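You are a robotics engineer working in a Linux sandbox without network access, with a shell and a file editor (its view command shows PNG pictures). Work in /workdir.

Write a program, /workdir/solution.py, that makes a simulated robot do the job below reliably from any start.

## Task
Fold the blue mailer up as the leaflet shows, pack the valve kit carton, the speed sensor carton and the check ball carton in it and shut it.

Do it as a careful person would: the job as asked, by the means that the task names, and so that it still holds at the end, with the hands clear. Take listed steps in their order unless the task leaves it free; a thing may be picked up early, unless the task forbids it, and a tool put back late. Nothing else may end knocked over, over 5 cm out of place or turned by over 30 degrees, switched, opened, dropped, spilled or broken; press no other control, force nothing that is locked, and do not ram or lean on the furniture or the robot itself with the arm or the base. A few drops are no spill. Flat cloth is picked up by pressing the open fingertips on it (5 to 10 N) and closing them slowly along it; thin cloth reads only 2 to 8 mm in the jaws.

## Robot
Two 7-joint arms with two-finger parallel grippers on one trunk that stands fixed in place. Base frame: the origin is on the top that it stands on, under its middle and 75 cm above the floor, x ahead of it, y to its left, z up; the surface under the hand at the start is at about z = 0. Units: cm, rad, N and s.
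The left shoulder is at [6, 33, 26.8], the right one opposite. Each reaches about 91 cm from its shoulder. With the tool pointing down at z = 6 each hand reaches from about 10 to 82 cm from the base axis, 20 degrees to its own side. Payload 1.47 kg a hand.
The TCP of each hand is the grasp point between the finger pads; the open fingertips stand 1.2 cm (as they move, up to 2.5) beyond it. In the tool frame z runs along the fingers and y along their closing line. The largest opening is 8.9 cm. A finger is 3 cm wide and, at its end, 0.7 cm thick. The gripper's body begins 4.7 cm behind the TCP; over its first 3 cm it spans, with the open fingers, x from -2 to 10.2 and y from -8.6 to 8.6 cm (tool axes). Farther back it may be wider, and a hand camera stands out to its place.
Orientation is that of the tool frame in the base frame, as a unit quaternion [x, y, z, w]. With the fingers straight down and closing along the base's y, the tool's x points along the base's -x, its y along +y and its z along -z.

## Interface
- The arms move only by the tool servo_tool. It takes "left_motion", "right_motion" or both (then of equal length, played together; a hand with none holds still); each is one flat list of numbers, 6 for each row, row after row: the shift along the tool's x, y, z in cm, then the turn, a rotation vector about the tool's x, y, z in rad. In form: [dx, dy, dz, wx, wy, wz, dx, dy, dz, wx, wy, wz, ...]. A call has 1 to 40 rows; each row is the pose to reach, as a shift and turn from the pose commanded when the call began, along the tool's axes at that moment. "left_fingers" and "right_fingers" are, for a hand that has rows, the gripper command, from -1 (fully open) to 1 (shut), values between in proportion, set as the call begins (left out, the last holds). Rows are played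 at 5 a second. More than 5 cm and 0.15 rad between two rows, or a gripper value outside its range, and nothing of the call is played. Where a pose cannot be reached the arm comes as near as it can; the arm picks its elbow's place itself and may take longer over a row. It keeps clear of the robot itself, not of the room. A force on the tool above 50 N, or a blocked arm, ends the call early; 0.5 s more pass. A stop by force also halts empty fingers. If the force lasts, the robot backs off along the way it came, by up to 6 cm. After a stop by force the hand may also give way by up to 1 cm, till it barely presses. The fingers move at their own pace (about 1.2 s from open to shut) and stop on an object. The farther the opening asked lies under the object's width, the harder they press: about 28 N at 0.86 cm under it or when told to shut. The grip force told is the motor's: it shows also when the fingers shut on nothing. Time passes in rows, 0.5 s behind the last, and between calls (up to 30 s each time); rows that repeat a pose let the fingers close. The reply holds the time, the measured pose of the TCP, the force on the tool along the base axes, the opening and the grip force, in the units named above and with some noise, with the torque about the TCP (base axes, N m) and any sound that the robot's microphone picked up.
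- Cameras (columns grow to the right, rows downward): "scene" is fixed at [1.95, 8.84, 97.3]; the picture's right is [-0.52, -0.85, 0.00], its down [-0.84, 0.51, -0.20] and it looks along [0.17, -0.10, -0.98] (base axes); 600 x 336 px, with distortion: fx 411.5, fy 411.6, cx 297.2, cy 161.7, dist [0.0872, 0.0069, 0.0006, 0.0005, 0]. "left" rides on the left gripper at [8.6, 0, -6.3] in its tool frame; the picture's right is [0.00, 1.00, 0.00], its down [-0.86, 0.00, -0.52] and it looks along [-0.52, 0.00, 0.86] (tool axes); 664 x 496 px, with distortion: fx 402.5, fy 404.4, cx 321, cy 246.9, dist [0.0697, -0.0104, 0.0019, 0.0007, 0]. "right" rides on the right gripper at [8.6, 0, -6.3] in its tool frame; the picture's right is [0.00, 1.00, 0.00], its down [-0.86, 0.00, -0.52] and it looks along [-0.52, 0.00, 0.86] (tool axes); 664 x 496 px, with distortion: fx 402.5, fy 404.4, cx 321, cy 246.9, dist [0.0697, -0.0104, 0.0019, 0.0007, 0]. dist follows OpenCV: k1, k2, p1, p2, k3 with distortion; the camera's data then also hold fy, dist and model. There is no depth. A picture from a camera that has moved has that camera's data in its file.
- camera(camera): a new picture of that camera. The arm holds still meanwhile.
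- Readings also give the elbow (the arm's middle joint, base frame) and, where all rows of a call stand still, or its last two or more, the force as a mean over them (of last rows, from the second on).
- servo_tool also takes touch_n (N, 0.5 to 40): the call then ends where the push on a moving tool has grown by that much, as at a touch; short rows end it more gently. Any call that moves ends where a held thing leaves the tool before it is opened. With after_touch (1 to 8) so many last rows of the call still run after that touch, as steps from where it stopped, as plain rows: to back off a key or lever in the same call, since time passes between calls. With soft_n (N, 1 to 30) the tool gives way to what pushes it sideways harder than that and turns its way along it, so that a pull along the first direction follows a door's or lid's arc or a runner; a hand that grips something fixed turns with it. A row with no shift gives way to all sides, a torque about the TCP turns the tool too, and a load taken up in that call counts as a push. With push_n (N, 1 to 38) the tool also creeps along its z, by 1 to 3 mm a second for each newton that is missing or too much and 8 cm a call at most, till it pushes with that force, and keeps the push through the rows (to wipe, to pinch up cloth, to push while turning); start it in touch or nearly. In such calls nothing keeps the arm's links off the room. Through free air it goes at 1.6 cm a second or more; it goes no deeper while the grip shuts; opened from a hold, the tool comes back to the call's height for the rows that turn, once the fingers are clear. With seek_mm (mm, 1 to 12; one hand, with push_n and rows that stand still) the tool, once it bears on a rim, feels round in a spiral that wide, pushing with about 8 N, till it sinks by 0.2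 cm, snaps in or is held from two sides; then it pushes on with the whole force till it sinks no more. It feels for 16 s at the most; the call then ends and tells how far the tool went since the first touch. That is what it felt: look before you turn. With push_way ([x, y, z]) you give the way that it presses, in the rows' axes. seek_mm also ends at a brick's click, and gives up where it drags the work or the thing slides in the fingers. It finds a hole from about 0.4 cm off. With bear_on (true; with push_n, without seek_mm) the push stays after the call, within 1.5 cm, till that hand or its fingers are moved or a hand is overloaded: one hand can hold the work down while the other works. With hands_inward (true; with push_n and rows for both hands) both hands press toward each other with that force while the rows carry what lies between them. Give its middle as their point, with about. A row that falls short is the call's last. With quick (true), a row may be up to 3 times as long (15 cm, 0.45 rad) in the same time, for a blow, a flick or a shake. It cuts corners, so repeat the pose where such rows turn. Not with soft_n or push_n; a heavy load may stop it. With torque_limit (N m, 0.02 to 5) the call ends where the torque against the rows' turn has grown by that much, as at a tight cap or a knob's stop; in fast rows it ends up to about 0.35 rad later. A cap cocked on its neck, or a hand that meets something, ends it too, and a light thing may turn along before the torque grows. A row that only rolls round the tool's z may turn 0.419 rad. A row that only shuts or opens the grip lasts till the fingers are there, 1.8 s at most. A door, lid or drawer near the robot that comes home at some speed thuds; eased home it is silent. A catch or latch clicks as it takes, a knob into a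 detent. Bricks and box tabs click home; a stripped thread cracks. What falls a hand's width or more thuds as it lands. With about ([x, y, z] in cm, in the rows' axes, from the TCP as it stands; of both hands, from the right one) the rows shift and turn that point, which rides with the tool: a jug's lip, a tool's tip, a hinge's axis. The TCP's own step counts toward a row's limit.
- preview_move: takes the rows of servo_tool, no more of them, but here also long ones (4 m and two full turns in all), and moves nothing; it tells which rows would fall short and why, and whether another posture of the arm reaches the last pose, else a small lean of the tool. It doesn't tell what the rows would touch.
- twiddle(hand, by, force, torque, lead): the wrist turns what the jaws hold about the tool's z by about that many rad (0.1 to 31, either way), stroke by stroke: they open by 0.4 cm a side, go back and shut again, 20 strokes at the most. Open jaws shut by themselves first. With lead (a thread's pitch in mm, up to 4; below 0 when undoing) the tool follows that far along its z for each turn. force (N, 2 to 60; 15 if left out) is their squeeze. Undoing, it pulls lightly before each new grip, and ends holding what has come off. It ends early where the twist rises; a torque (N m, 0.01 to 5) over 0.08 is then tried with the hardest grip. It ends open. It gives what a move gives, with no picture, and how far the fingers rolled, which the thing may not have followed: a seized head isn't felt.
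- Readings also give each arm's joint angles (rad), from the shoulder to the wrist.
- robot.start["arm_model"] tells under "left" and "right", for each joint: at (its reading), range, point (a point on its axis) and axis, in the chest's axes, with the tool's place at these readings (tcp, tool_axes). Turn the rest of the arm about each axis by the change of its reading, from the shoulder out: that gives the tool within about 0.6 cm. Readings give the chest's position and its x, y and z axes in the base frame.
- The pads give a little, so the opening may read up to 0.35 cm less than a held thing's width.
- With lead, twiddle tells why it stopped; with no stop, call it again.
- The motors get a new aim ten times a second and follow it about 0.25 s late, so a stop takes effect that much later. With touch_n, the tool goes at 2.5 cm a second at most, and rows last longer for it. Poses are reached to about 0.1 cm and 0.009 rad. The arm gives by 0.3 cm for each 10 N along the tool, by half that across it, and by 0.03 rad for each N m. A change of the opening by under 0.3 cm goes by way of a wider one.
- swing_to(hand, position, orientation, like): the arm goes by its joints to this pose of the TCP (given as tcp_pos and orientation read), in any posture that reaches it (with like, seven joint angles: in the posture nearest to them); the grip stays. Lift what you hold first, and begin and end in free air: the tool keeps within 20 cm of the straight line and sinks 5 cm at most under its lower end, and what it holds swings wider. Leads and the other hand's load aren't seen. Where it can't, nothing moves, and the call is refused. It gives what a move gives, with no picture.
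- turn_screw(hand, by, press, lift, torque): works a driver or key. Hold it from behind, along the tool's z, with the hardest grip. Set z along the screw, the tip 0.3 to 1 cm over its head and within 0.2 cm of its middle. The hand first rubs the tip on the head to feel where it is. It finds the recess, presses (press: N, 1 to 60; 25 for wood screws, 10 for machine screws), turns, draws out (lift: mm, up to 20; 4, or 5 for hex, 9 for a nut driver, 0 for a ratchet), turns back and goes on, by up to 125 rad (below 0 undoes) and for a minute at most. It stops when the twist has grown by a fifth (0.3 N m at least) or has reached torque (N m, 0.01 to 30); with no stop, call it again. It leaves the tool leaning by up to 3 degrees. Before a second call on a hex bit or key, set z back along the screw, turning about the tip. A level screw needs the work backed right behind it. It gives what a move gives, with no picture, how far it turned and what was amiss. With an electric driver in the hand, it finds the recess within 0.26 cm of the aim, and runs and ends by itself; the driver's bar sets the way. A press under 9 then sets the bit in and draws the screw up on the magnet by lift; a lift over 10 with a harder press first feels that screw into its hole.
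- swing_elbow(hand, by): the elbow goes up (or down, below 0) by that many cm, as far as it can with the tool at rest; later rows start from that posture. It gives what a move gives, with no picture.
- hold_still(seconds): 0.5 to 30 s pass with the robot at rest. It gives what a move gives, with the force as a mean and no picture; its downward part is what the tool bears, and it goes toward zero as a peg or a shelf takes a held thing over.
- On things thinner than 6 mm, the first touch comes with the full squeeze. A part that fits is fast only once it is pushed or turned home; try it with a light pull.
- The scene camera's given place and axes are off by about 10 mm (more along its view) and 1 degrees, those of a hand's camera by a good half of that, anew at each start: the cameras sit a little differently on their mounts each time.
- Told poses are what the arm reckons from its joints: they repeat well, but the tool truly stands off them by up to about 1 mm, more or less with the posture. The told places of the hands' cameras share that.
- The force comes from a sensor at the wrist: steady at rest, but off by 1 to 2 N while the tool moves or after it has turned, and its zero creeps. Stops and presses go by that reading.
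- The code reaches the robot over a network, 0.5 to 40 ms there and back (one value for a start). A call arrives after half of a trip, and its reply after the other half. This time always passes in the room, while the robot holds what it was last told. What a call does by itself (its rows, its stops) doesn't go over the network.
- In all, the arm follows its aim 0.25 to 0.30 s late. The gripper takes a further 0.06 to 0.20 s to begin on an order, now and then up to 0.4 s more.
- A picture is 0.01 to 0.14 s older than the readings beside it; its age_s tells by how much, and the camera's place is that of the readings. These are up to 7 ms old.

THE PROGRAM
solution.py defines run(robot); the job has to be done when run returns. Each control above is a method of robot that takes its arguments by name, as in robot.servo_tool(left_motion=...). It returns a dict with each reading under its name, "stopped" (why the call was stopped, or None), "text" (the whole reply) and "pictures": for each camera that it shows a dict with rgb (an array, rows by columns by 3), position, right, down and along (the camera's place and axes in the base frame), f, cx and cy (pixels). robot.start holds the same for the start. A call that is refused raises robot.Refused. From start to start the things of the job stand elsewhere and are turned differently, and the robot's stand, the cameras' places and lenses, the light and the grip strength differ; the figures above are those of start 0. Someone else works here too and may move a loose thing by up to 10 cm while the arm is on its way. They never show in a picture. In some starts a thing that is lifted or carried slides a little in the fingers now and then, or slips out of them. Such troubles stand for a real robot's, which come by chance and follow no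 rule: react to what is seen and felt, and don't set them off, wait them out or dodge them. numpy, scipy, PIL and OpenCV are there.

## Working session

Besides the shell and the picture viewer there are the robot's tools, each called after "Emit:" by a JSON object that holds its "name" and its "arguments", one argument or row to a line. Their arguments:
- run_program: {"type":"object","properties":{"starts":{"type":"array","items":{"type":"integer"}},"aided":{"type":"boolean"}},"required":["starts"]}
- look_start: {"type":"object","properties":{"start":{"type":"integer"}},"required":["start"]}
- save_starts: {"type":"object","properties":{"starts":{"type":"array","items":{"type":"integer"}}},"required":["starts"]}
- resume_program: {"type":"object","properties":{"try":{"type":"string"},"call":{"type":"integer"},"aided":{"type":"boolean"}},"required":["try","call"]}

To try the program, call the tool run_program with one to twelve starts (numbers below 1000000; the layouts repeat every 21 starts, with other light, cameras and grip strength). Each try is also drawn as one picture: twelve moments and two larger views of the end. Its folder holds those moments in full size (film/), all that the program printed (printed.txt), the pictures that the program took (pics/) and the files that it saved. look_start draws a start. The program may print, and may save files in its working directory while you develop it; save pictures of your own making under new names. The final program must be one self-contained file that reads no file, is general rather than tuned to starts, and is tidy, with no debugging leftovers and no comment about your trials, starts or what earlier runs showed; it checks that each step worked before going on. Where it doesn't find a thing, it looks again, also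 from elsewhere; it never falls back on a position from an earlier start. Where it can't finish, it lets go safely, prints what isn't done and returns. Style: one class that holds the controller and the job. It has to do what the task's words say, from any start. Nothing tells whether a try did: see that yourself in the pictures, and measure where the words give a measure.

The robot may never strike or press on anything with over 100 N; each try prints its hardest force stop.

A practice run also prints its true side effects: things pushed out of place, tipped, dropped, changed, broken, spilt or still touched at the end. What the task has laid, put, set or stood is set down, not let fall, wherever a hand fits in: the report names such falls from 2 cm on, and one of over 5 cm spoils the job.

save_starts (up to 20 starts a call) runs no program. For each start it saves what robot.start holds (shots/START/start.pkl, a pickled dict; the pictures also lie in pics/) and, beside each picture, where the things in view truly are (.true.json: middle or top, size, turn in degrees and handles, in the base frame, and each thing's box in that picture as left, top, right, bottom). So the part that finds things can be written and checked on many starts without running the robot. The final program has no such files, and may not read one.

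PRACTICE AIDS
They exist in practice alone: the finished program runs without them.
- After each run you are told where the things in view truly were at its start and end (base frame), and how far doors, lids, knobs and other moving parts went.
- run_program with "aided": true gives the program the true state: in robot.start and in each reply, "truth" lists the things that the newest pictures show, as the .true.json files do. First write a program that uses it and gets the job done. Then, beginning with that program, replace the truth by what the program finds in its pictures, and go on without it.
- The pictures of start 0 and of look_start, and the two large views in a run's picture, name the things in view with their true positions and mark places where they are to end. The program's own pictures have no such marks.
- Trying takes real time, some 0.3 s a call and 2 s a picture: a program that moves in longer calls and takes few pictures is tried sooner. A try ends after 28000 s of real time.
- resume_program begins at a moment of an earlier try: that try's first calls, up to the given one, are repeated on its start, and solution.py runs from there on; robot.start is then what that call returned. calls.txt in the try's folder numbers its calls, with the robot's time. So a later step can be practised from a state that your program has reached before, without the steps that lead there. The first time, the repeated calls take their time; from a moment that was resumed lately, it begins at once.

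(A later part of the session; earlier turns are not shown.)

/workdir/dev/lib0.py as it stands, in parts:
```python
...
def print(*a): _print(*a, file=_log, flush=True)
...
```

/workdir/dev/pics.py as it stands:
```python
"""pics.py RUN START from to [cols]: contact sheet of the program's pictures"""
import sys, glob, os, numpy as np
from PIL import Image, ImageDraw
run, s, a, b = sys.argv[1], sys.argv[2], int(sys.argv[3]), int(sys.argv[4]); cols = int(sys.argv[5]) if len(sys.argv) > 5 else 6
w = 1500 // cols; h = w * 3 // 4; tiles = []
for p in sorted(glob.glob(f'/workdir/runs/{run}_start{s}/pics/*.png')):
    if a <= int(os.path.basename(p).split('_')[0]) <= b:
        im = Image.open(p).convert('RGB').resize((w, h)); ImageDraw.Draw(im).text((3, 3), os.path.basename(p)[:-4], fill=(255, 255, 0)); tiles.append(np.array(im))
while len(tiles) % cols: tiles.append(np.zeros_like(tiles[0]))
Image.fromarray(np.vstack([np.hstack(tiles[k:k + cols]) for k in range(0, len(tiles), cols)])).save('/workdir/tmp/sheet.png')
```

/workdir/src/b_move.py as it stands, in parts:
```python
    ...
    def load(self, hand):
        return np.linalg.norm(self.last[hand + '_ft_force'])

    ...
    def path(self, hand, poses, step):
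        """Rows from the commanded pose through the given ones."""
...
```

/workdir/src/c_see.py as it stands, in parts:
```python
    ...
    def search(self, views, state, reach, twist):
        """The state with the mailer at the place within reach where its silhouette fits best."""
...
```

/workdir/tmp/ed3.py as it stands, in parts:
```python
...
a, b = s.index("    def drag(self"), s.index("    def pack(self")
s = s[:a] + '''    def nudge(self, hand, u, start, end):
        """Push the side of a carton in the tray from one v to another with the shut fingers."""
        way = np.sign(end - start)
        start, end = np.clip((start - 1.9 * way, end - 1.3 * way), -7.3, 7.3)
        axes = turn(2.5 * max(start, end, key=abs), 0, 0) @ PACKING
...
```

```bash
cd /workdir && python3 - <<'E'
import glob, json, os
for d in sorted(glob.glob('runs/107_start*')):
    out=[]
    for p in sorted(glob.glob(d+'/pics/*.json')):
        if 'scene' in p or 'true' in p: continue
        c=json.load(open(p)); n=os.path.basename(p)[:-5]
        out.append((n[:3]+n[4], *[round(v) for v in c['position']]))
    i0=next(i for i,o in enumerate(out) if o[1:]==(17,14,23) or abs(o[1]-17)<=1 and abs(o[2]-14)<=1 and abs(o[3]-23)<=1)
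    i1=next(i for i,o in enumerate(out) if i>20 and abs(o[1]-13)<=1 and abs(o[2]+2)<=1)
    f=lambda L:' '.join(f"{o[0]}({o[1]},{o[2]},{o[3]})" for o in L)
    print(d[-3:], 'CLEAR', f(out[6:i0]), '\n    fold pics', i1-i0, '\n    PACK', f(out[i1+1:]))
E
python3 dev/pics.py 107 159 305 402 6
```

```text
159 CLEAR 015l(34,15,20) 027l(33,42,21) 029l(26,11,26) 030r(36,-31,26) 
    fold pics 29 
    PACK 282l(33,43,19) 294l(13,0,20) 300l(13,0,21) 307r(20,-52,16) 316r(33,-22,17) 318r(33,-24,19) 328r(13,0,20) 333r(14,-9,22) 343r(13,-12,33) 345r(20,-21,20) 354r(40,-29,21) 358r(14,5,22) 369r(25,-38,19) 381r(13,0,20) 387r(13,0,20) 390r(30,-41,19) 402r(13,0,20) 407r(22,-21,24) 420l(23,22,29) 433l(22,21,24) 441r(23,-22,29) 455r(25,-30,28) 472l(22,20,30)
160 CLEAR 016r(21,2,20) 027r(40,-29,20) 030r(26,-16,19) 042r(35,-33,19) 045l(26,42,26) 046r(32,-1,26) 
    fold pics 29 
    PACK 294l(31,34,19) 304l(13,0,20) 311l(13,0,20) 316r(24,-38,19) 328r(13,0,20) 334r(13,0,20) 337r(36,-33,19) 348r(13,0,20) 354r(22,-22,24) 366l(23,22,29) 380l(22,21,24) 387r(23,-21,29) 402r(24,-30,28) 418l(22,20,30)
161 CLEAR 018r(18,-3,20) 030r(40,-29,20) 032r(-6,-11,17) 044r(36,-33,18) 047l(29,38,26) 048r(33,-5,26) 
    fold pics 29 
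    PACK 296l(20,48,23) 305l(33,38,24) 307l(33,43,19) 319l(13,0,20) 325l(13,0,20) 331r(25,-39,19) 342r(13,0,20) 349r(13,0,20) 352r(32,-46,19) 364r(13,0,20) 369r(22,-22,24) 376l(23,22,29) 391l(22,21,24) 398r(23,-22,29) 413r(25,-30,28) 428l(22,20,30) 444l(22,20,30)
162 CLEAR 017r(18,0,20) 026r(19,-17,20) 029r(11,-2,19) 041r(33,-24,19) 044r(9,-7,19) 056r(35,-33,19) 060l(27,37,26) 061r(27,-6,26) 
    fold pics 29 
    PACK 300l(17,55,16) 302l(16,59,20) 311l(33,45,17) 313l(33,43,19) 325l(13,0,20) 331l(13,0,20) 337r(33,-24,19) 347r(13,0,20) 354r(13,0,20) 357r(36,-33,19) 367r(13,0,20) 373r(22,-22,24) 380l(23,22,29) 394l(22,21,24) 401r(23,-22,29) 415r(25,-30,28) 432l(22,20,30)
163 CLEAR 017r(23,-23,23) 028r(31,-31,24) 032l(35,31,26) 033r(36,-12,26) 
    fold pics 29 
    PACK 283l(31,27,19) 294l(13,0,20) 300l(13,0,21) 306r(28,-26,19) 316r(13,0,20) 323r(13,0,20) 333r(25,-48,19) 344r(13,0,20) 350r(22,-21,24) 357l(23,22,29) 371l(22,22,24) 378r(23,-21,29) 393r(24,-31,28) 407l(22,20,30) 424l(22,20,30)
164 CLEAR 018r(25,0,20) 029r(40,-29,20) 032r(9,-8,18) 044r(36,-33,18) 047l(30,36,26) 048r(30,-7,26) 
    fold pics 29 
    PACK 296l(27,45,16) 305l(33,45,17) 307l(33,43,19) 319l(13,0,20) 325l(13,0,20) 331r(24,-38,19) 340r(39,-29,35) 342r(24,-23,19) 353r(13,0,20) 359r(13,0,20) 362r(32,-46,19) 374r(13,0,20) 379r(22,-22,24) 386l(23,22,29) 400l(22,21,24) 407r(23,-22,29) 422r(25,-30,28) 438l(22,20,30)
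165 CLEAR 017r(26,-3,20) 028r(41,-29,20) 031r(17,-7,19) 043r(35,-33,19) 047l(39,28,26) 048r(26,-14,26) 
    fold pics 29 
    PACK 292l(26,54,19) 304l(13,0,20) 310l(13,0,20) 316r(25,-39,19) 328r(13,0,20) 334r(13,0,20) 337r(35,-33,19) 348r(14,0,20) 353r(22,-22,24) 360l(23,22,29) 374l(22,21,24) 381r(23,-22,29) 396r(24,-30,28) 412l(22,20,30)
166 CLEAR 017r(36,-19,20) 029r(40,-29,20) 031r(13,4,20) 043r(36,-34,20) 047l(26,39,26) 048r(27,-4,26) 
    fold pics 29 
    PACK 297l(35,52,19) 309l(13,0,20) 315l(13,0,20) 320r(24,-38,19) 332r(13,0,20) 339r(13,0,20) 342r(37,-33,19) 352r(13,0,20) 358r(22,-22,24) 365l(23,22,29) 379l(22,21,24) 386r(23,-22,29) 401r(25,-30,28) 416l(22,20,30)
167 CLEAR 018r(26,-1,19) 028r(28,-1,21) 035l(27,6,15) 037l(23,6,19) 039l(23,6,29) 042r(30,-39,34) 045l(43,4,23) 057l(35,37,24) 060r(27,-4,20) 071r(40,-29,20) 074l(31,35,26) 075r(25,-8,26) 
    fold pics 29 
    PACK 313l(19,55,19) 324l(13,0,20) 331l(13,0,20) 335l(25,38,19) 347l(13,0,20) 353l(13,0,20) 359r(25,-38,19) 370r(13,0,20) 376r(22,-22,24) 383l(23,22,29) 397l(22,21,24) 404r(23,-21,29) 418r(25,-30,28) 435l(22,20,30)
168 CLEAR 017r(36,-13,20) 028r(40,-29,21) 030l(25,28,23) 042l(33,38,24) 044r(33,-25,19) 056r(35,-33,19) 059l(34,20,26) 060r(32,-23,26) 
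    fold pics 29 
    PACK 308l(33,43,19) 320l(13,0,20) 326l(13,0,20) 332r(25,-39,19) 340r(25,-38,19) 342r(40,-23,19) 353r(13,0,20) 359r(13,0,20) 363r(36,-33,19) 373r(13,0,21) 379r(22,-22,24) 386l(23,22,29) 399l(22,21,24) 407r(23,-22,29) 421r(25,-30,28) 438l(22,20,30)
169 CLEAR 016l(33,28,34) 017r(33,-28,34) 020r(26,-17,17) 032r(38,-24,18) 035r(21,-18,15) 047r(37,-32,15) 050l(34,31,26) 051r(32,-12,26) 
    fold pics 29 
    PACK 299l(25,53,19) 311l(13,0,20) 317l(13,0,20) 323r(32,-46,19) 334r(13,0,20) 341r(13,0,20) 344r(38,-25,19) 354r(13,0,20) 360r(22,-22,23) 367l(23,22,29) 381l(21,21,24) 388r(23,-22,29) 403r(25,-30,28) 419l(22,20,30)
170 CLEAR 017r(40,-6,20) 029r(40,-29,20) 032r(19,-17,15) 034r(23,-16,19) 046r(37,-32,16) 050l(35,33,26) 051r(27,-10,26) 
    fold pics 29 
    PACK 298l(38,40,19) 310l(13,0,20) 316l(13,0,20) 321r(25,-38,19) 333r(13,0,20) 339r(13,0,20) 343r(35,-33,19) 353r(13,0,20) 359r(22,-22,24) 366l(23,22,29) 380l(22,21,24) 387r(23,-22,29) 403r(25,-30,28) 419l(22,20,30)
```

View /workdir/tmp/sheet.png

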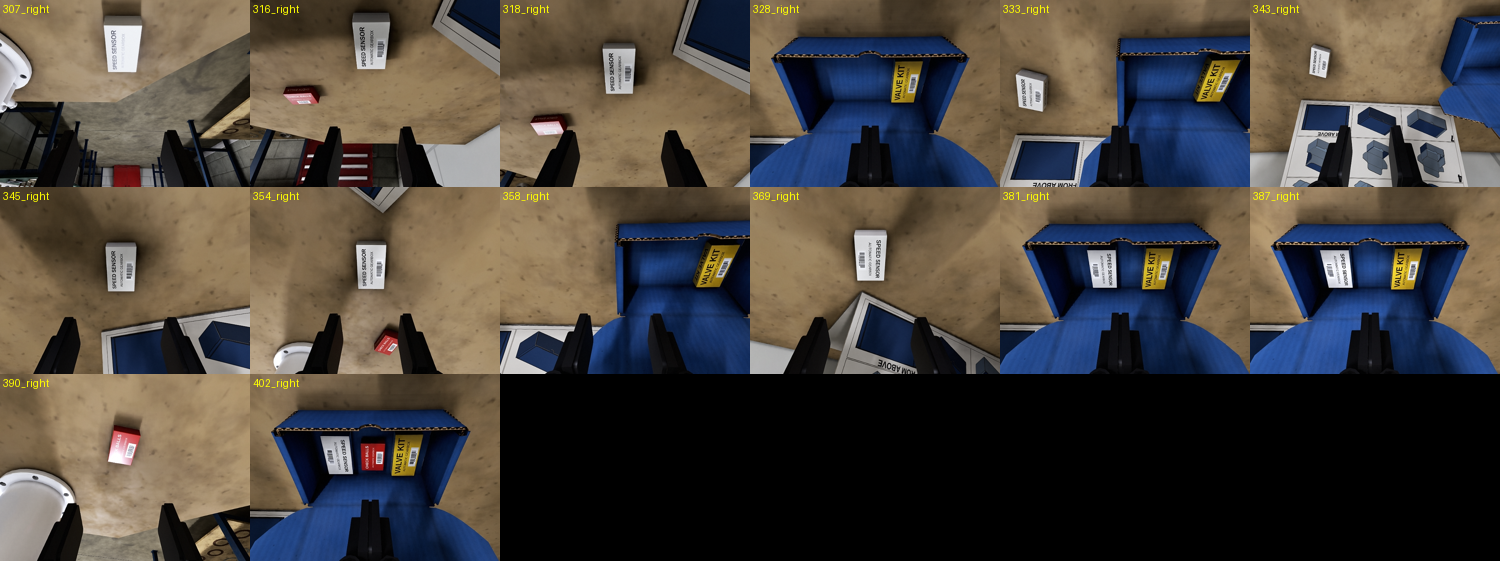

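```bash
cd /workdir && python3 - <<'E'
import glob, os, numpy as np
from PIL import Image, ImageDraw
sel=[(164,[331,340,342,353]),(168,[332,340,342,353]),(161,[413,428,444]),(163,[407]),(167,[18,28,35,37,39,42,45,57]),(162,[300,302]),(170,[32,34])]
w,h=250,187; tiles=[]
for s,ns in sel:
    for n in ns:
        p=glob.glob(f'runs/107_start{s}/pics/{n:03d}_*.png')[0]
        im=Image.open(p).convert('RGB').resize((w,h)); ImageDraw.Draw(im).text((3,3),f'{s} '+os.path.basename(p)[:-4],fill=(255,255,0)); tiles.append(np.array(im))
while len(tiles)%6: tiles.append(np.zeros_like(tiles[0]))
Image.fromarray(np.vstack([np.hstack(tiles[k:k+6]) for k in range(0,len(tiles),6)])).save('tmp/sheet.png')
E
```

```text
(no output)
```

View /workdir/tmp/sheet.png

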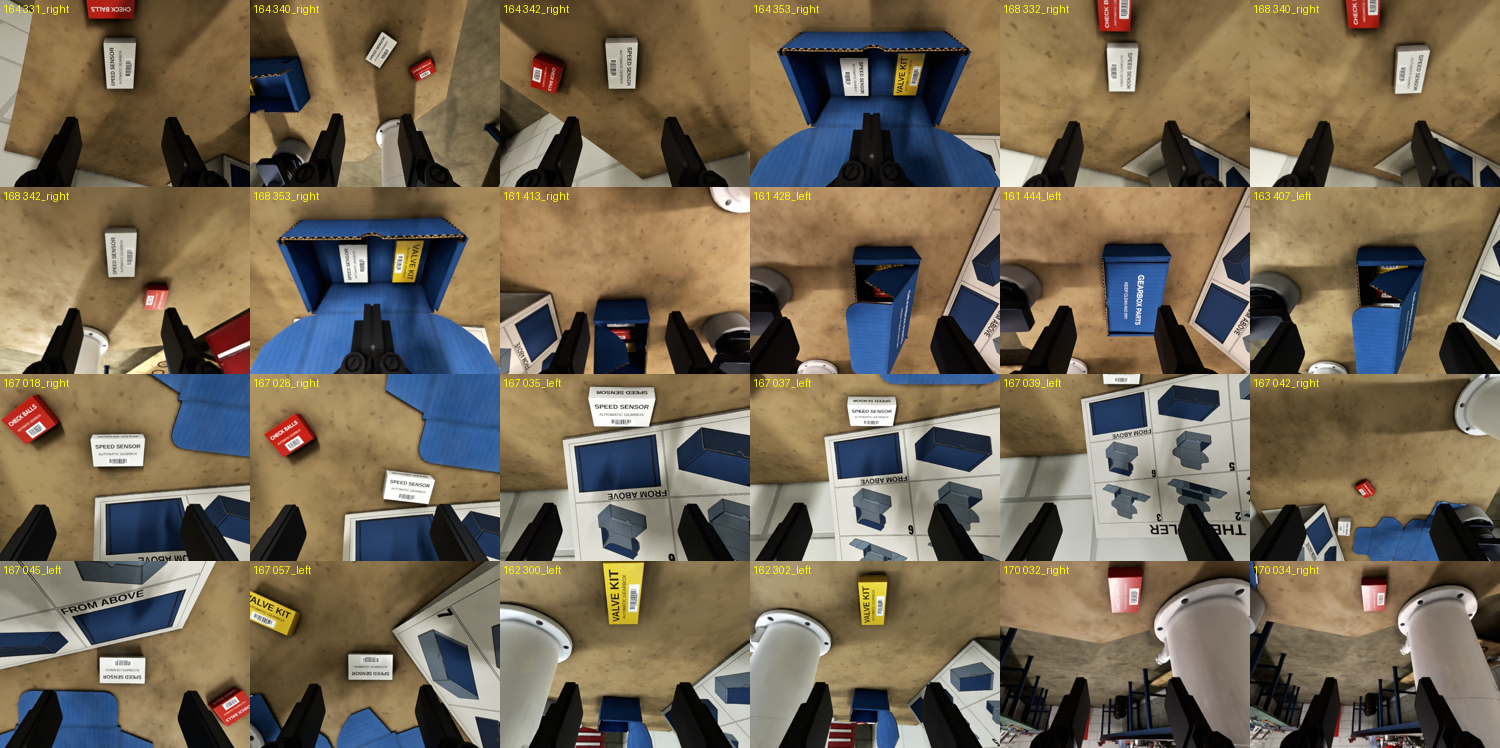

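```bash
cd /workdir; cat dev/c; cat dev/wrap.py; cat dev/xh.py; cat dev/xb; ls runs/106_start152
```

```text
#!/bin/bash
# dev/c run start step [width]: compact log of one step
awk -v k=$3 '$1=="====="{on=($2==k)} on' /workdir/runs/$1_start$2/log.txt | sed -E 's/<[^ ]*//; s/stopped in row ([0-9]+) \((left|right) hand\): /STOP\1 /; s/ was asked.*(as far along as|as far a|as far along a)//; s/; the commanded pose is now.*one//; s/the held thing left the tool/LEFT/; s/\. +/ /g; s/\.\]/]/; s/ +/ /g; s/ J\[[^]]*\]//; s/:[0-9]+ ([lr]) / \1 /; s/-0([] ])/0\1/g; s/\[ /[/g; s/ \]/]/g' | cut -c1-${4:-130}


# ---- dev wrapper
import json as _json, sys as _sys, time as _time, traceback as _tb
np.set_printoptions(precision=2, suppress=True, linewidth=220)
_log = open('log.txt', 'w')
def log(*a): print(*a, file=_log, flush=True)
def _short(n):
    n = n.replace('blue mailer ', '').replace('tuck ', '').replace('lid wing', 'wing').replace('wall top', 'strip').replace(' wall', '').replace(' carton', '')
    return n
class Spy:
    def __init__(s, robot): s.r = robot; s.start = robot.start; s.Refused = robot.Refused; s.n = 0; s.T = {}; s.job = None; s.fresh = []
    def __getattr__(s, name):
        f = getattr(s.r, name)
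        def call(**kw):
            s.n += 1
            r = f(**kw)
            t = r.get('truth')
            if name == 'camera':
                s.fresh = []
                if t:
                    t = t['things'] if isinstance(t, dict) else t
                    for x in t: s.T[_short(x['name'])] = x; s.fresh.append(_short(x['name']))
                _json.dump({'truth': t, 'state': {k: float(v) for k, v in s.job.state.items()}}, open('t%03d.json' % s.n, 'w'))
            elif name in ('servo_tool', 'swing_to'):
                fr = _sys._getframe(1); names = []
                while fr:
                    if fr.f_code.co_name not in ('play', 'go', 'by', 'run', '<module>') and 'self' in fr.f_locals and isinstance(fr.f_locals['self'], MailerJob): names.append('%s:%d' % (fr.f_code.co_name, fr.f_lineno))
                    fr = fr.f_back
                o, M = s.job.frame()
                for h in SIDE:
                    if h + '_motion' not in kw and kw.get('hand') != h:
                        if h + '_still pressing with' in r: log('      holder', h[0], vec(*r[h + '_tcp_pos']), 'F', vec(*r[h + '_ft_force']), 'g', r[h + '_finger_gap'], r[h + '_finger_force'], vec(*r[h + '_joint angles']))
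                        continue
                    p = vec(*r[h + '_tcp_pos']); R = Rotation.from_quat(r[h + '_orientation']).as_matrix(); g = r[h + '_finger_gap']
                    err = ''
                    if h + '_motion' in kw:
                        a, A = s.job.aim[h]; m = kw[h + '_motion'][-6:]; e = np.linalg.norm(a + A @ m[:3] - p)
                        er = np.degrees(np.linalg.norm(Rotation.from_matrix(R.T @ A @ Rotation.from_rotvec(m[3:]).as_matrix()).as_rotvec()))
                        if (e > .35 or er > 2) and not r['stopped'] and 'push_n' not in kw: err = 'ERR %.1f/%.0f J%s' % (e, er, vec(*r[h + '_joint angles']))
                    extra = [l[:160] for l in r['text'].split('\n') if not l.startswith(('stop', 't:', 'left_', 'right_', 'chest', 'left joints', 'right joints', 'truth'))]
                    log(' ', s.n, '<'.join(names[:2]), h[0], np.round(M.T @ (p + R @ fingertip(g) - o), 2), 'F', np.round(M.T @ vec(*r[h + '_ft_force']), 0), 'g', g, err,
                        ('J%s' % np.round(vec(*r[h + '_joint angles']), 1)) if names and names[0].startswith(('travel', 'settle', 'look')) else '',
                        (r['stopped'] or '').replace('the force on the tool changed by as much as', 'TOUCH')[:110], *extra)
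            return r
        return call
_PIV = {'flap': (22.16, 0), 'lid': (11.7, 0), 'back': (5.4, 0), 'front': (-5.4, 0)}
for _h, _s in SIDE.items():
    _PIV.update({_h + ' outer': (0, 9.3 * _s), _h + ' inner': (0, 16.32 * _s), _h + ' strip': (0, 15.64 * _s), _h + ' wing': (16.78, 8.2 * _s), _h + ' back ear': (8.62, 9 * _s), _h + ' front ear': (-8.62, 9 * _s)})
def _ab(n): return n.replace('left ', 'L').replace('right ', 'R').replace('front ear', 'fe').replace('back ear', 'be')
class Dev(MailerJob):
    scene = False
    def __init__(s, robot):
        spy = Spy(robot); spy.job = s; MailerJob.__init__(s, spy); s.fresh = set()
    def picture(s, hand):
        v = MailerJob.picture(s, hand); s.fresh |= set(s.robot.fresh); return v
    peek = ('fold_wings_and_flap', 'tuck_flap', 'press_lid', 'fold_first_side')
    def play(s, *a, **k):
        r = MailerJob.play(s, *a, **k); fr = _sys._getframe(1)
        while fr.f_code.co_name in ('play', 'go', 'by', 'trace', 'grip', 'pinch', 'lift', 'push'): fr = fr.f_back
        if fr.f_code.co_name in s.peek and s.robot.T:
            s.robot.camera(camera='scene'); T = s.robot.T
            b = T.get('blue mailer') if 'blue mailer' in s.robot.fresh else None
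            log('      ~', b and (b['centre'], b['yaw']), ', '.join('%s %.0f' % (_ab(n), T[n]['now']) for n in s.robot.fresh if n in ('lid', 'flap', 'back', 'front', 'left wing', 'right wing')))
        return r
    def report(s, tag, views, ok):
        T = s.robot.T; st = s.state; e = []; a = []; seen = s.support(views, st)
        if s.scene and T: s.robot.r.camera  # noqa
        for n in list(PANELS)[1:]:
            t = T.get(n) if n in s.fresh else None
            if t and n in ('front', 'back') or t and n.endswith('outer') or t and not st['back']:
                e.append(s.local(s.place(st, [list(PANELS).index(n)], vec(*_PIV[n], 0)[None])[0]) - s.local(vec(*t['pivot'])))
            if st[n] or (t and abs(t['now']) > 3): a.append('%s %.0f%s%s' % (_ab(n), st[n], '/%.0f' % t['now'] if t else '', '' if seen.get(n, 0) > 3 else '?'))
        log('*', s.robot.n, tag, 'OK' if ok else 'FAILED', s.agreement(views, st).sum(1).astype(int), vec(st['x'], st['y'], st['yaw']), 'err', np.mean(e, 0)[:2] if e else '', ', '.join(a)); s.fresh = set()
    def locate(s, views, creases):
        ok = MailerJob.locate(s, views, creases); s.report('locate', views, ok); return ok
    def calibrate(s, views):
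        ok = MailerJob.calibrate(s, views); s.report('calibrate %s' % vec(*(s.state[n] for h in SIDE for n in MOUNT[h])), views, ok); return ok
    def note_cartons(s, views, *a):
        r = MailerJob.note_cartons(s, views, *a); T = s.robot.T
        log('*', s.robot.n, 'cartons', *['%s %s %.0f m%.2f%s %s' % (n[:5], c['place'], c['yaw'], c['misfit'], ' SIDE' * int(c['size'][2] > 2), 'e%.1f z%.1f' % (np.linalg.norm(c['place'] - T[n]['centre'][:2]), T[n]['centre'][2]) if n in T else '') for n, c in s.cartons.items() if n in r]); return r
    def steps(s):
        def wrapped(k, name, f, *rest):
            def g():
                log('=====', k, name, 'call', s.robot.n, 't', s.last['t'], _time.strftime('%T'))
                pickle.dump({k: getattr(s, k) for k in ('state', 'cartons', 'packed', 'aim', 'locked')} | {'n': s.robot.n + s.n0}, open('step%02d.pkl' % k, 'wb'))
                try: f()
                except BaseException as e: log('!!!!!', repr(e), _tb.format_exc() if not type(e) is RuntimeError else ''); raise
            return (name, g, *rest)
        return [wrapped(k, *x) for k, x in enumerate(MailerJob.steps(s))][s.first:s.stop]
    first, stop, n0 = 0, None, 0
import pickle
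def resume(robot, f):
    j = Dev(robot); d = pickle.load(open('/workdir/runs/' + f, 'rb')); d.pop('n'); d.pop('aim')
    for k, v in d.items(): setattr(j, k, v)
    return j
def truth(j, cam='right'):
    j.robot.camera(camera=cam)
    T = j.robot.T; m = T['blue mailer']; R = turn(0, 0, m['yaw'] + 90)[:2, :2]
    log('  T', m['centre'], m['yaw'], *[(n[:5], np.round((vec(*T[n]['centre'][:2]) - m['centre'][:2]) @ R, 1), T[n]['yaw']) for n in CARTONS if n in T])
#!/bin/bash
cd /workdir; cat dev/xh.py dev/x.py > tmp/xx.py; dev/b dev tmp/xx.py
calls.txt
film
film.png
log.txt
pics
printed.txt
solution.py
step00.pkl
step01.pkl
step02.pkl
step03.pkl
step04.pkl
step05.pkl
step06.pkl
step07.pkl
step08.pkl
step09.pkl
step10.pkl
step11.pkl
step12.pkl
step13.pkl
step14.pkl
t006.json
t007.json
t009.json
t010.json
t013.json
t022.json
t024.json
t034.json
t036.json
t037.json
t049.json
t050.json
t052.json
t053.json
t055.json
t056.json
t059.json
t076.json
t084.json
t092.json
t094.json
t102.json
t110.json
t126.json
t127.json
t131.json
t136.json
t145.json
t152.json
t157.json
t163.json
t168.json
t173.json
t178.json
t184.json
t189.json
t194.json
t200.json
t202.json
t204.json
t207.json
t212.json
t216.json
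t218.json
t220.json
t221.json
t225.json
t227.json
t228.json
t229.json
t256.json
t278.json
t284.json
t295.json
t301.json
t306.json
t317.json
t323.json
t326.json
t336.json
t341.json
t348.json
t361.json
t368.json
t382.json
t399.json
t400.json
t404.json
t418.json
t434.json
t449.json
```

```bash
cd /workdir && dev/c 106 152 14 230 | head -90
```

```text
===== 14 shut the lid call 382 t 793.9 00:49:16
 383 shut_lid r [-0.04 -14.04 13.97] F [0 0 0] g 5.95 
 384 trace r [-0.09 -10.33 7.37] F [0 0 0] g 5.95 
 385 lift r [-0.08 -10.35 6.39] F [1 0 0] g 5.95 STOP8 TOUCH
 386 push r [0.01 -10.23 6.32] F [-2 -4 15] g 6.11 
 387 tuck_flap l [-0.99 -0.03 12.33] F [-1 -1 3] g 4.64 
 holder r [24.36 -10.18 8.29] F [-2.1 -3.5 14.4] g 6.11 4.4 [0.01 -0.67 0.94 2.93 1.17 0.77 1.55]
 388 tuck_flap l [-1.06 -0.05 10.82] F [-1 0 3] g 5.76 
 holder r [24.37 -10.18 8.29] F [-1.9 -3.3 14.5] g 6.11 4.4 [0.01 -0.67 0.94 2.93 1.17 0.77 1.55]
INJECT in ['tuck_flap', 'shut_lid', 'g', 'attempt']
!!!!! RuntimeError('INJECT') 
 389 grip l [-0.98 -0.01 10.98] F [-1 1 2] g 6.8 
 holder r [24.37 -10.18 8.29] F [-1.7 -3.4 14.5] g 6.11 4.5 [0.01 -0.67 0.94 2.93 1.17 0.77 1.55]
 390 withdraw l [-0.96 0.04 26] F [0 0 0] g 6.75 
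 holder r [24.37 -10.17 8.29] F [-1.8 -3.4 14.4] g 6.11 4.4 [0.01 -0.67 0.94 2.93 1.17 0.77 1.55]
 391 grip r [-0.01 -10.29 6.23] F [0 0 6] g 7.23 ERR 0.4/0 
 392 withdraw r [-0.11 -12.88 25.73] F [1 0 0] g 7.12 ERR 0.6/1 
 393 travel r [7.23 -30.34 30.24] F [1 0 0] g 7.12 
 394 settle_posture r [8.05 -24.35 30.21] F [1 -1 0] g 7.12 
 395 travel r [6.15 -30.5 24.19] F [0 0 0] g 7.12 
 396 travel l [5.63 29.54 30.02] F [0 0 0] g 6.75 
 397 settle_posture l [6.7 23.55 30.13] F [0 0 0] g 6.75 
 398 travel l [4.51 29.56 24.01] F [0 0 0] g 6.75 
* 400 locate OK [208 20] [24.55 0.57 -0.75] err [-0.06 0.12] front 93, back 90?, lid 93, flap 96/60, Lfe 90/90?, Lbe 90?, Lwing 96/95?, Louter 90/90, Lstrip 82/82, Linner 98/98?, Rfe 90?, Rbe 90/90?, Rwing 96/98?, Router 90/90, Rs
 401 travel l [4.01 -0.23 26.06] F [1 0 0] g 6.75 
 402 travel r [0.49 -22.16 26.13] F [0 0 0] g 7.12 
===== 14 shut the lid call 402 t 842.9 00:50:03
 403 look l [-3.04 11 21.44] F [0 0 0] g 6.75 
* 404 locate OK [121 0] [24.67 0.36 -0.53] err [0.04 -0.07] front 93/90?, back 90/90?, lid 22/21?, flap 60/60, Lfe 90/90?, Lbe 90?, Lwing 95/95, Louter 90/90, Lstrip 82/82?, Linner 98/98?, Rfe 90?, Rbe 90?, Rwing 96/98, Router 90?
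 405 shut_lid r [0.03 -14.14 14.17] F [1 0 0] g 7.12 
 406 trace r [0 -10.39 7.36] F [1 0 0] g 6.05 
 407 lift r [0.06 -10.35 6.29] F [-1 0 1] g 6.0 STOP10 TOUCH
 408 push r [0.16 -10.21 6.25] F [-3 -4 16] g 6.24 
 409 tuck_flap l [-1.56 -0.06 23.07] F [0 0 -1] g 5.68 
 holder r [24.74 -10.43 8.19] F [-2.9 -2.8 15.1] g 6.21 5.3 [0.17 -0.55 0.76 2.95 1.04 0.65 1.59]
 410 tuck_flap l [0.46 -0.1 13.6] F [0 5 16] g 6.43 ERR 0.8/2 
 holder r [24.75 -10.43 8.19] F [-2.6 -3.1 15.4] g 6.21 5.0 [0.17 -0.55 0.76 2.95 1.04 0.65 1.59]
 411 tuck_flap l [0.08 -0.17 11.57] F [4 11 27] g 6.72 ERR 1.5/4 
 holder r [24.76 -10.46 8.18] F [-2.9 -3.7 15.5] g 6.21 5.0 [0.17 -0.55 0.75 2.95 1.04 0.65 1.59]
 412 tuck_flap l [-1.3 -0.21 9.3] F [-3 9 27] g 6.85 ERR 1.2/4 
 holder r [24.76 -10.47 8.18] F [-2.8 -4.2 15.5] g 6.21 5.3 [0.17 -0.55 0.75 2.95 1.04 0.65 1.58]
 413 grip l [-1.86 -0.04 8.84] F [0 0 4] g 8.88 
 holder r [24.77 -10.46 8.18] F [-2.5 -4.5 15.5] g 6.24 5.0 [0.17 -0.55 0.75 2.95 1.04 0.65 1.59]
 414 shut_lid l [-1.86 2.01 21.78] F [-1 0 0] g 8.88 
 holder r [24.77 -10.46 8.18] F [-2.6 -4.2 15.6] g 6.24 4.8 [0.17 -0.55 0.75 2.95 1.04 0.65 1.59]
 415 shut_lid r [0.04 -10.66 7.71] F [0 0 0] g 6.05 STOP3 LEFT
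 416 shut_lid r [0 -22 17.32] F [0 0 0] g 6.05 
 417 look l [-3.07 10.97 22.19] F [0 0 -1] g 8.88 
* 418 locate OK [118 0] [24.69 0.34 -0.21] err [0.09 -0.11] front 93?, back 86?, lid 26/26?, flap 60/59, Lfe 90/90?, Lbe 90?, Lwing 95/94, Louter 90/90, Lstrip 82/82?, Linner 98/98?, Rfe 90?, Rbe 90?, Rwing 96/98, Router 90/90?, R
 419 shut_lid r [-0.05 -13.99 13.99] F [0 0 0] g 6.0 
 420 trace r [-0.07 -10.32 7.36] F [0 0 0] g 6.0 
 421 lift r [0.02 -10.33 6.32] F [-1 0 1] g 6.0 STOP10 TOUCH
 422 push r [0.13 -10.19 6.24] F [-3 -2 16] g 6.24 
 423 tuck_flap l [-1.74 -0.06 22.95] F [0 0 0] g 5.68 
 holder r [24.76 -10.44 8.2] F [-1.6 -1.5 13.8] g 6.21 4.0 [0.18 -0.55 0.74 2.95 1.04 0.64 1.59]
 424 tuck_flap l [0.01 -0.16 13.17] F [-2 0 3] g 7.36 
 holder r [24.76 -10.45 8.2] F [-1.5 -2 14.2] g 6.21 4.2 [0.18 -0.55 0.74 2.95 1.04 0.64 1.59]
 425 tuck_flap l [-0.97 -0.15 10.79] F [-12 8 19] g 6.27 ERR 0.7/1 
 holder r [24.91 -10.45 8.17] F [0.3 -4.2 14.6] g 6.21 4.9 [0.18 -0.55 0.75 2.95 1.04 0.62 1.6]
 426 tuck_flap l [-1.8 0.15 8.05] F [-6 6 6] g 6.27 
 holder r [25.04 -10.47 8.07] F [2.3 -3.8 14.5] g 6.16 6.2 [0.18 -0.54 0.75 2.95 1.05 0.61 1.59]
 427 grip l [-2.37 0.47 8.99] F [-6 3 5] g 8.67 STOP1 LEFT
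 holder r [25.1 -10.51 8.01] F [4.7 -5.7 15.1] g 6.21 6.0 [0.19 -0.54 0.75 2.96 1.06 0.6 1.59]
 428 lift r [0.37 -10.28 6.18] F [2 -4 11] g 6.08 
 429 push r [0.35 -10.27 6.17] F [3 -4 12] g 6.08 
 430 grip l [-1.83 0.24 8.61] F [-5 7 6] g 8.77 
 holder r [24.95 -10.51 8.16] F [2.6 -4.4 11.7] g 6.08 3.9 [0.19 -0.55 0.75 2.96 1.05 0.61 1.6]
 431 shut_lid l [-1.63 1.95 21.73] F [0 0 0] g 8.83 
 holder r [24.95 -10.51 8.16] F [2.5 -4 12.1] g 6.08 3.8 [0.19 -0.55 0.75 2.96 1.05 0.61 1.6]
 432 shut_lid r [0.06 -21.98 16.93] F [0 0 0] g 5.95 ERR 0.4/2 
 433 look l [-3 10.93 22.21] F [1 0 0] g 8.83 
* 434 locate OK [104 25] [30.86 0.69 -33.99] err [-0.02 0.16] front 90/90, back 86?, lid 32/35?, flap 63/62, Lfe 90?, Lbe 90?, Lwing 96/94, Louter 90?, Lstrip 82/82, Linner 98?, Rfe 90/90?, Rbe 90/89?, Rwing 99/98, Router 90/90, R
 435 shut_lid r [-0.17 -14.15 13.82] F [-1 0 0] g 5.92 
 436 trace r [-0.28 -10.59 7.17] F [-1 0 0] g 5.92 ERR 0.4/1 
 437 lift r [-0.27 -10.56 6.36] F [0 0 1] g 5.95 STOP8 TOUCH
 438 push r [-0.21 -10.42 6.27] F [1 -3 13] g 6.08 
 439 tuck_flap l [-2.13 -0.09 21.58] F [0 0 0] g 5.63 
 holder r [24.6 -8.3 8.24] F [-2.6 -3.9 15.1] g 6.11 4.9 [0.15 -0.6 1 2.94 1.1 0.53 2.32]
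 440 tuck_flap l [-0.35 -0.11 11.95] F [-1 -1 2] g 5.68 
 holder r [24.6 -8.29 8.24] F [-2.5 -3.8 15.2] g 6.11 5.4 [0.15 -0.6 1 2.94 1.1 0.53 2.32]
 441 tuck_flap l [-0.72 -0.05 10.17] F [-3 0 5] g 5.79 
 holder r [24.6 -8.28 8.24] F [-2.3 -3.8 15.2] g 6.11 4.4 [0.15 -0.6 1 2.94 1.1 0.53 2.32]
 442 tuck_flap l [-1.65 -0.09 7.87] F [-1 -1 2] g 5.76 
 holder r [24.61 -8.28 8.24] F [-2.2 -3.7 14.8] g 6.11 5.1 [0.15 -0.6 1 2.94 1.1 0.53 2.32]
 443 press_lid l [-2.86 -0.05 7.33] F [0 0 3] g 5.68 
 holder r [24.6 -8.27 8.24] F [-2.4 -3.7 14.9] g 6.11 5.0 [0.15 -0.6 1 2.94 1.1 0.53 2.32]
 444 lift l [-2.29 -0.06 6.45] F [0 0 3] g 5.73 STOP8 TOUCH 
 holder r [24.61 -8.27 8.24] F [-2.1 -3.4 14.9] g 6.11 4.3 [0.15 -0.6 1 2.94 1.1 0.53 2.32]
 445 shut_lid l [-2.51 2.02 19.39] F [0 0 0] g 5.63 
 holder r [24.61 -8.26 8.24] F [-2 -3.3 14.6] g 6.11 4.5 [0.15 -0.6 1 2.94 1.1 0.53 2.32]
```

```bash
cd /workdir && python3 - <<'E'
import glob,re
for f in sorted(glob.glob('runs/0[89]*_start*/log.txt')+glob.glob('runs/10*_start*/log.txt')):
    L=open(f).read().split('\n')
    i=[k for k,l in enumerate(L) if l.startswith('===== 14')]
    if not i: continue
    L=L[i[0]:]
    out=[]; 
    for l in L:
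        if l.startswith('*') and 'locate' in l:
            m=re.search(r'lid (\S+), flap (\S+),',l); b=re.search(r'back (\S+),',l)
            out.append('[lid %s flap %s back %s]'%(m.group(1),m.group(2),b.group(1)))
        elif 'INJECT in' in l: out.append('INJ')
        elif re.match(r'\s+\d+ tuck_flap',l):
            m=re.search(r'F \[(.*?)\] g (\S+)',l); F=[float(x) for x in m.group(1).split()]
            out.append('%s/%.0f%s'%(m.group(2),sum(x*x for x in F)**.5,'T' if 'TOUCH' in l else ''))
    if sum(o.startswith('[') for o in out)>1: print(f.split('/')[1],' '.join(out))
E
```

```text
083_start75 4.65/3 5.79/4 5.85/4 7.2/2 [lid 29/30 flap 66/66 back 91?] 5.67/0 5.76/2 5.85/4 5.85/3 [lid 93/91 flap 89 back 92?]
083_start76 4.62/4 5.81/4 5.81/5 6.59/2 [lid 30/30 flap 66/66 back 91?] 5.7/1 5.74/2 5.81/3 5.85/4 [lid 93/91 flap 93 back 92?]
095_start112 4.68/4 5.8/3 5.89/5 5.89/4T [lid 18/19? flap 67/65 back 91?] 5.67/0 5.74/2 5.89/5 5.92/5 [lid 93/91 flap 89 back 92?]
106_start147 4.65/3 INJ [lid 94 flap 95/59 back 90?] [lid 14/15? flap 60/59 back 92/91?] 5.65/0 6.2/12 6.8/24 6.33/11T [lid 16/17? flap 66/61 back 91?] 5.67/0 6.28/13 6.72/25 6.8/22 [lid 23/21? flap 61/61 back 90?] 5.67/0 6.33/16 5.72/7 5.55/3 5.88/4 [lid 92/91 flap 89 back 92?]
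106_start148 4.76/5 5.85/4 5.88/6 INJ [lid 93 flap 100/64 back 90?] [lid 21/19? flap 62/64 back 89/90?] 5.72/0 6.19/10 6.99/3 5.85/5 5.85/6 [lid 92/91 flap 93 back 92?]
106_start152 4.64/3 5.76/3 INJ [lid 93 flap 96/60 back 90?] [lid 22/21? flap 60/60 back 90/90?] 5.68/1 6.43/17 6.72/29 6.85/29 [lid 26/26? flap 60/59 back 86?] 5.68/0 7.36/4 6.27/24 6.27/10 [lid 32/35? flap 63/62 back 86?] 5.63/0 5.68/2 5.79/6 5.76/2 [lid 87/96 flap 89? back 87?]
106_start153 4.64/3 5.8/3 5.53/3 5.64/3 INJ [lid 82 flap 100 back 92?] [lid 81/81 flap 100/98 back 92/91?] [lid 93/91 flap 89 back 92?]
106_start154 INJ [lid 92 flap 100/57 back 90?] [lid 92/2 flap 100/57 back 90/90?] [lid 0/2? flap 58/57 back 91?] 5.6/1 5.6/0 7.2/28 6.75/14T [lid 17/16? flap 57/57 back 91?] 5.68/0 6.27/11 6.85/26 7.01/25 [lid 19/19? flap 58/57 back 91?] 5.68/0 6.4/11 6.85/26 6.91/26 [lid 19/20? flap 60/57 back 91?] 5.68/0 6.4/13 6.75/25 6.85/23 [lid 19/20? flap 63/58 back 91?] 5.68/0 6.37/11 6.56/23 5.68/3 5.84/4 [lid 93/91 flap 89 back 91?]
106_start155 INJ [lid 93 flap 100/57 back 90?] [lid 1/2? flap 57/57 back 91/90?] 5.64/0 5.64/1 7.17/27 6.83/15T [lid 19/15? flap 57/57 back 89?] 5.68/0 6.29/13 6.94/25 6.53/12T [lid 19/17? flap 60/60 back 90?] 5.68/0 6.32/11 6.66/24 6.26/12T [lid 18/18? flap 66/64 back 91?] 5.68/1 6.26/11 6.56/25 6.63/23 [lid 20/22? flap 68/63 back 91?] 5.68/1 5.71/2 5.88/6 5.88/4 [lid 92/91 flap 89 back 91?]
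106_start156 4.73/4 5.77/4 5.85/5 5.88/4 INJ [lid 93 flap 100/65 back 91?] [lid 30/30 flap 66/65 back 91/90?] 5.77/1 5.8/2 5.91/4 5.85/3 [lid 92/91 flap 89 back 92?]
106_start157 4.6/3 5.8/5 5.8/4 5.8/3 INJ [lid 85/83 flap 101/96 back 91/91?] [lid 83/83 flap 101/96 back 92/91?] [lid 93/91 flap 89/88 back 92/91?]
106_start158 4.68/3 5.73/4 5.73/4 5.8/2 INJ [lid 91/91 flap 100 back 90?] [lid 93/91 flap 100/88 back 92/91?] [lid 92/91 flap 89 back 92?]
```

```bash
cd /workdir && cat dev/inj2.py; cat dev/full.py; sed -n 1,150p src/a_head.py
```

```text
import os
def ticket():
    for k in range(100):
        try: os.mkdir('/workdir/tmp/ticket/%d' % k); return k
        except FileExistsError: pass
PLAN = [{4: 4, 14: 3}, {4: 6, 14: 6}, {5: 2, 14: 9}, {5: 3, 14: 5}, {4: 3, 14: 7}, {5: 4, 14: 11}, {4: 8, 14: 8}, {5: 5, 14: 4}, {14: 10}, {}, {}, {}]
class Inj(Dev):
    peek = ('fold_first_side',)
    left = None; index = -1
    def attempt(s, name, step, *rest):
        s.index += 1; s.left = s.plan.get(s.index)
        return Dev.attempt(s, name, step, *rest)
    def play(s, *a, **k):
        r = Dev.play(s, *a, **k)
        if s.left is not None:
            s.left -= 1; f = _sys._getframe(1); names = []
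            while f: names.append(f.f_code.co_name); f = f.f_back
            if s.left <= 0 and 'transport' not in names and 'pinch' not in names and names.count('play') < 2:
                s.left = None; log('INJECT in', [n for n in names[:5] if n not in ('go', 'by', 'play')]); raise RuntimeError('INJECT')
        return r
    def trace(s, hand, points, *a, **k):
        points = list(points)
        if s.k == 99 and not s.missed and points[0] == (.05, 9, 9):
            s.missed = True; points = [(.8, 9, 9), (.8, 9, 1.9)]; log('INJECT ear miss')
        return Dev.trace(s, hand, points, *a, **k)
def run(robot):
    j = Inj(robot); j.k = ticket() % 12; j.plan = PLAN[j.k]; j.missed = False; log('TICKET', j.k, j.plan)
    j.run(); log('end', j.last['t'], _time.strftime('%T'))
def run(robot):
    j = Dev(robot); j.run(); log('end', j.last['t'], _time.strftime('%T'))
"""Fold the blue mailer, pack the three cartons in it and shut it.

Lengths are in cm and angles in degrees. The mailer's frame lies on the table under the
middle of its base, with u towards the lid, v to the left and z up.
"""
import itertools
import re

import cv2
import numpy as np
from scipy.optimize import least_squares
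from scipy.spatial import cKDTree
from scipy.spatial.transform import Rotation

SIDE = {'left': 1, 'right': -1}
OTHER = {'left': 'right', 'right': 'left'}
SHOULDER = {'left': (6., 33.), 'right': (6., -33.)}
WIDE = 8.89                                     # largest opening of the fingers
HALF_CARD = .15
LEAFLET = 38.5                                  # the leaflet stands beyond this x and leans back
WORK_WIDTH = 29.5                               # the mailer is worked on within this y to either side
CARRY_HEIGHT = 3.6                              # a carried carton clears the others even if it has slid a little
OVER_WALL = 9.3                                 # the same for the tray's wall
WING_ROOM = 6.9                                 # the lid's wings come down beyond this v
LID_GAP = 5.7                                   # opening of the fingers that hold lid and flap between them
LEVEL, ASLANT = .16, .45                        # how far off its shape a carton may look, lying level or aslant
GRASPS = 15                                     # how often the hands go for a carton before they give up
ATTEMPTS = 3                                    # how often a step is begun before the job is given up
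CARTONS = {'valve kit': (7.2, 3.6, 1.7), 'speed sensor': (6.6, 3.8, 1.8), 'check ball': (4.8, 3.4, 1.6)}


def vec(*values):
    return np.array(values, float)


def turn(x, y, z):
    """Rotation matrix of a rotation vector in degrees."""
    return cv2.Rodrigues(np.radians(vec(x, y, z)))[0]


def polar(angle):
    return np.cos(np.radians(angle)), np.sin(np.radians(angle))


def bearing(x, y):
    return np.degrees(np.arctan2(y, x))


def wrap(angle):
    return (angle + 180) % 360 - 180


def tool(camera, lean=0., towards=0.):
    """Fingers down with the camera on the given bearing; the gripper's body leans towards another."""
    c, s = polar(towards)
    return turn(-s * lean, c * lean, 0) @ turn(0, 0, camera) @ np.diag([1., -1., -1.])


def fingertip(gap):
    """The point between the fingertips in the tool frame: they swing forward as they shut."""
    return vec(0, 0, np.sqrt(5.5 ** 2 - (3.5465 - (WIDE - gap) / 2) ** 2) - 3.004)


def blank_panels():
    """Panels of the flat blank, parents first: parent, point on the crease, way outwards, outline."""
    def whole(half):
        return half + [(u, -v) for u, v in reversed(half)]

    ear = [(5.68, 9), (5.68, 14), (9.9, 14), (11.35, 11.55), (11.5, 9)]
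    wing = [(11.85, 8.2), (12.15, 9.3), (12.9, 10.75), (14, 11.9), (15, 12.7),
            (16.35, 13.6), (19.55, 13.6), (21.5, 8.2)]
    panels = {
        'base': (None, (0, 0), (0, 0), whole([(-5.4, 9.3), (5.4, 9.3)])),
        'front': ('base', (-5.4, 0), (-1, 0), whole([(-5.4, 9.15), (-11.8, 9.15), (-11.8, 1.2), (-11.1, .6)])),
        'back': ('base', (5.4, 0), (1, 0), whole([(5.4, 9.15), (11.7, 9.15)])),
        'lid': ('back', (11.7, 0), (1, 0), whole([(11.7, 8.2), (22.16, 8.2)])),
        'flap': ('lid', (22.16, 0), (1, 0), whole([(22.16, 7.8), (25.8, 7.8), (26.8, 7.5), (27.5, 6.8), (27.83, 5.7)]))}
    for side, s in SIDE.items():
        for name, parent, outline in (
                ('front ear', 'front', [(-u, v) for u, v in ear]),
                ('back ear', 'back', ear),
                ('wing', 'lid', wing),
                ('outer', 'base', [(-5.6, 9.3), (-5.6, 15.64), (5.6, 15.64), (5.6, 9.3)]),
                ('strip', side + ' outer', [(-5.2, 15.64), (-5.17, 16.32), (5.17, 16.32), (5.2, 15.64)]),
                ('inner', side + ' strip', [(-5.17, 16.32), (-4.88, 22.38), (4.88, 22.38), (5.17, 16.32)])):
            panels[f'{side} {name}'] = (parent, (0, s * outline[0][1]), (0, s), [(u, s * v) for u, v in outline])
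    return panels


def blank_map(panels):
    """The flat blank at 1 mm a pixel, indexed by u and v: each pixel holds its panel's number, or -1."""
    labels = np.full((600, 600), -1, np.int32)
    for k, (_, _, _, outline) in enumerate(panels.values()):
        cv2.fillPoly(labels, [np.round(np.array(outline)[:, ::-1] * 10 + 300).astype(np.int32)], k)
    return labels


def blank_rim(panels):
    """Points along the cut edges and creases: panel, place, way outwards and whether it is a crease."""
    def on_crease(name, point):
        parent, crease, out, outline = panels[name]
        along = np.array(outline) @ (out[1], -out[0])
        return (parent is not None and abs((point - crease) @ out) < .2
                and along.min() < point @ (out[1], -out[0]) < along.max())

    rim = []
    for k, (name, (_, _, _, outline)) in enumerate(panels.items()):
        corners = np.array(outline, float)
        sense = np.sign(cv2.contourArea(corners.astype(np.float32), oriented=True))
        children = [child for child in panels if panels[child][0] == name]
        for a, b in zip(corners, np.roll(corners, -1, 0)):
            length = np.linalg.norm(b - a)
            out = sense * vec(b[1] - a[1], a[0] - b[0], 0) / length
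            count = max(1, round(length / .55))
            for point in a + np.outer(np.arange(count) + .5, b - a) / count:
                if not any(on_crease(child, point) for child in children):
                    rim.append((k, vec(*point, 0), out, on_crease(name, point)))
    return [np.array(column) for column in zip(*rim)]


PANELS = blank_panels()
PANEL_MAP = blank_map(PANELS)
RIM_PANEL, RIM_POINT, RIM_OUT, RIM_CREASE = blank_rim(PANELS)
CREASES = list(PANELS)[1:]
SIDEWAYS = {hand: tool(90 * s) for hand, s in SIDE.items()}     # fingers close along u, camera outwards
FORWARD = tool(180, 6, 180)                                     # fingers close along v, camera off the lid
PACKING = tool(180, 8, 180)                                     # the same, leaning clear of the upright lid
# The left hand's x, y, z and camera bearing for looking the table over; the right hand mirrors them.
SURVEY = ((35, 24, 32, 0), (26, 17, 28, 90), (30, 36, 28, -70), (24, 14, 16, 20), (28, 16, 18, -150))
MOUNT = {hand: [f'{hand} camera {k}' for k in range(6)] for hand in SIDE}     # a camera's shift and turn


class MailerJob:
    """The two arms' controller, their cameras and the steps of the job. A step that fails raises RuntimeError."""

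    def __init__(self, robot):
        self.robot = robot
        self.last = robot.start
        self.aim = {hand: self.pose(hand) for hand in SIDE}
        self.strained = set()                   # hands whose commanded pose is only known roughly, after a push
        self.holder = {}                        # the hand that holds the work down, with its height and force
        self.heard = ''                         # the sounds since this was last cleared
        # The mailer's place, the angle of each crease, and how each hand camera sits off its told place.
        self.state = dict.fromkeys(['x', 'y', 'yaw', *CREASES, *MOUNT['left'], *MOUNT['right']], 0.)
        self.locked = set()                     # the panels of finished side walls
        self.cartons = {}                       # per name: place, bearing and size as it lies
        self.packed = []
        self.failed_grasps = []
        self.flap_grip = 0.                     # the v at which the left hand pinches the flap
```

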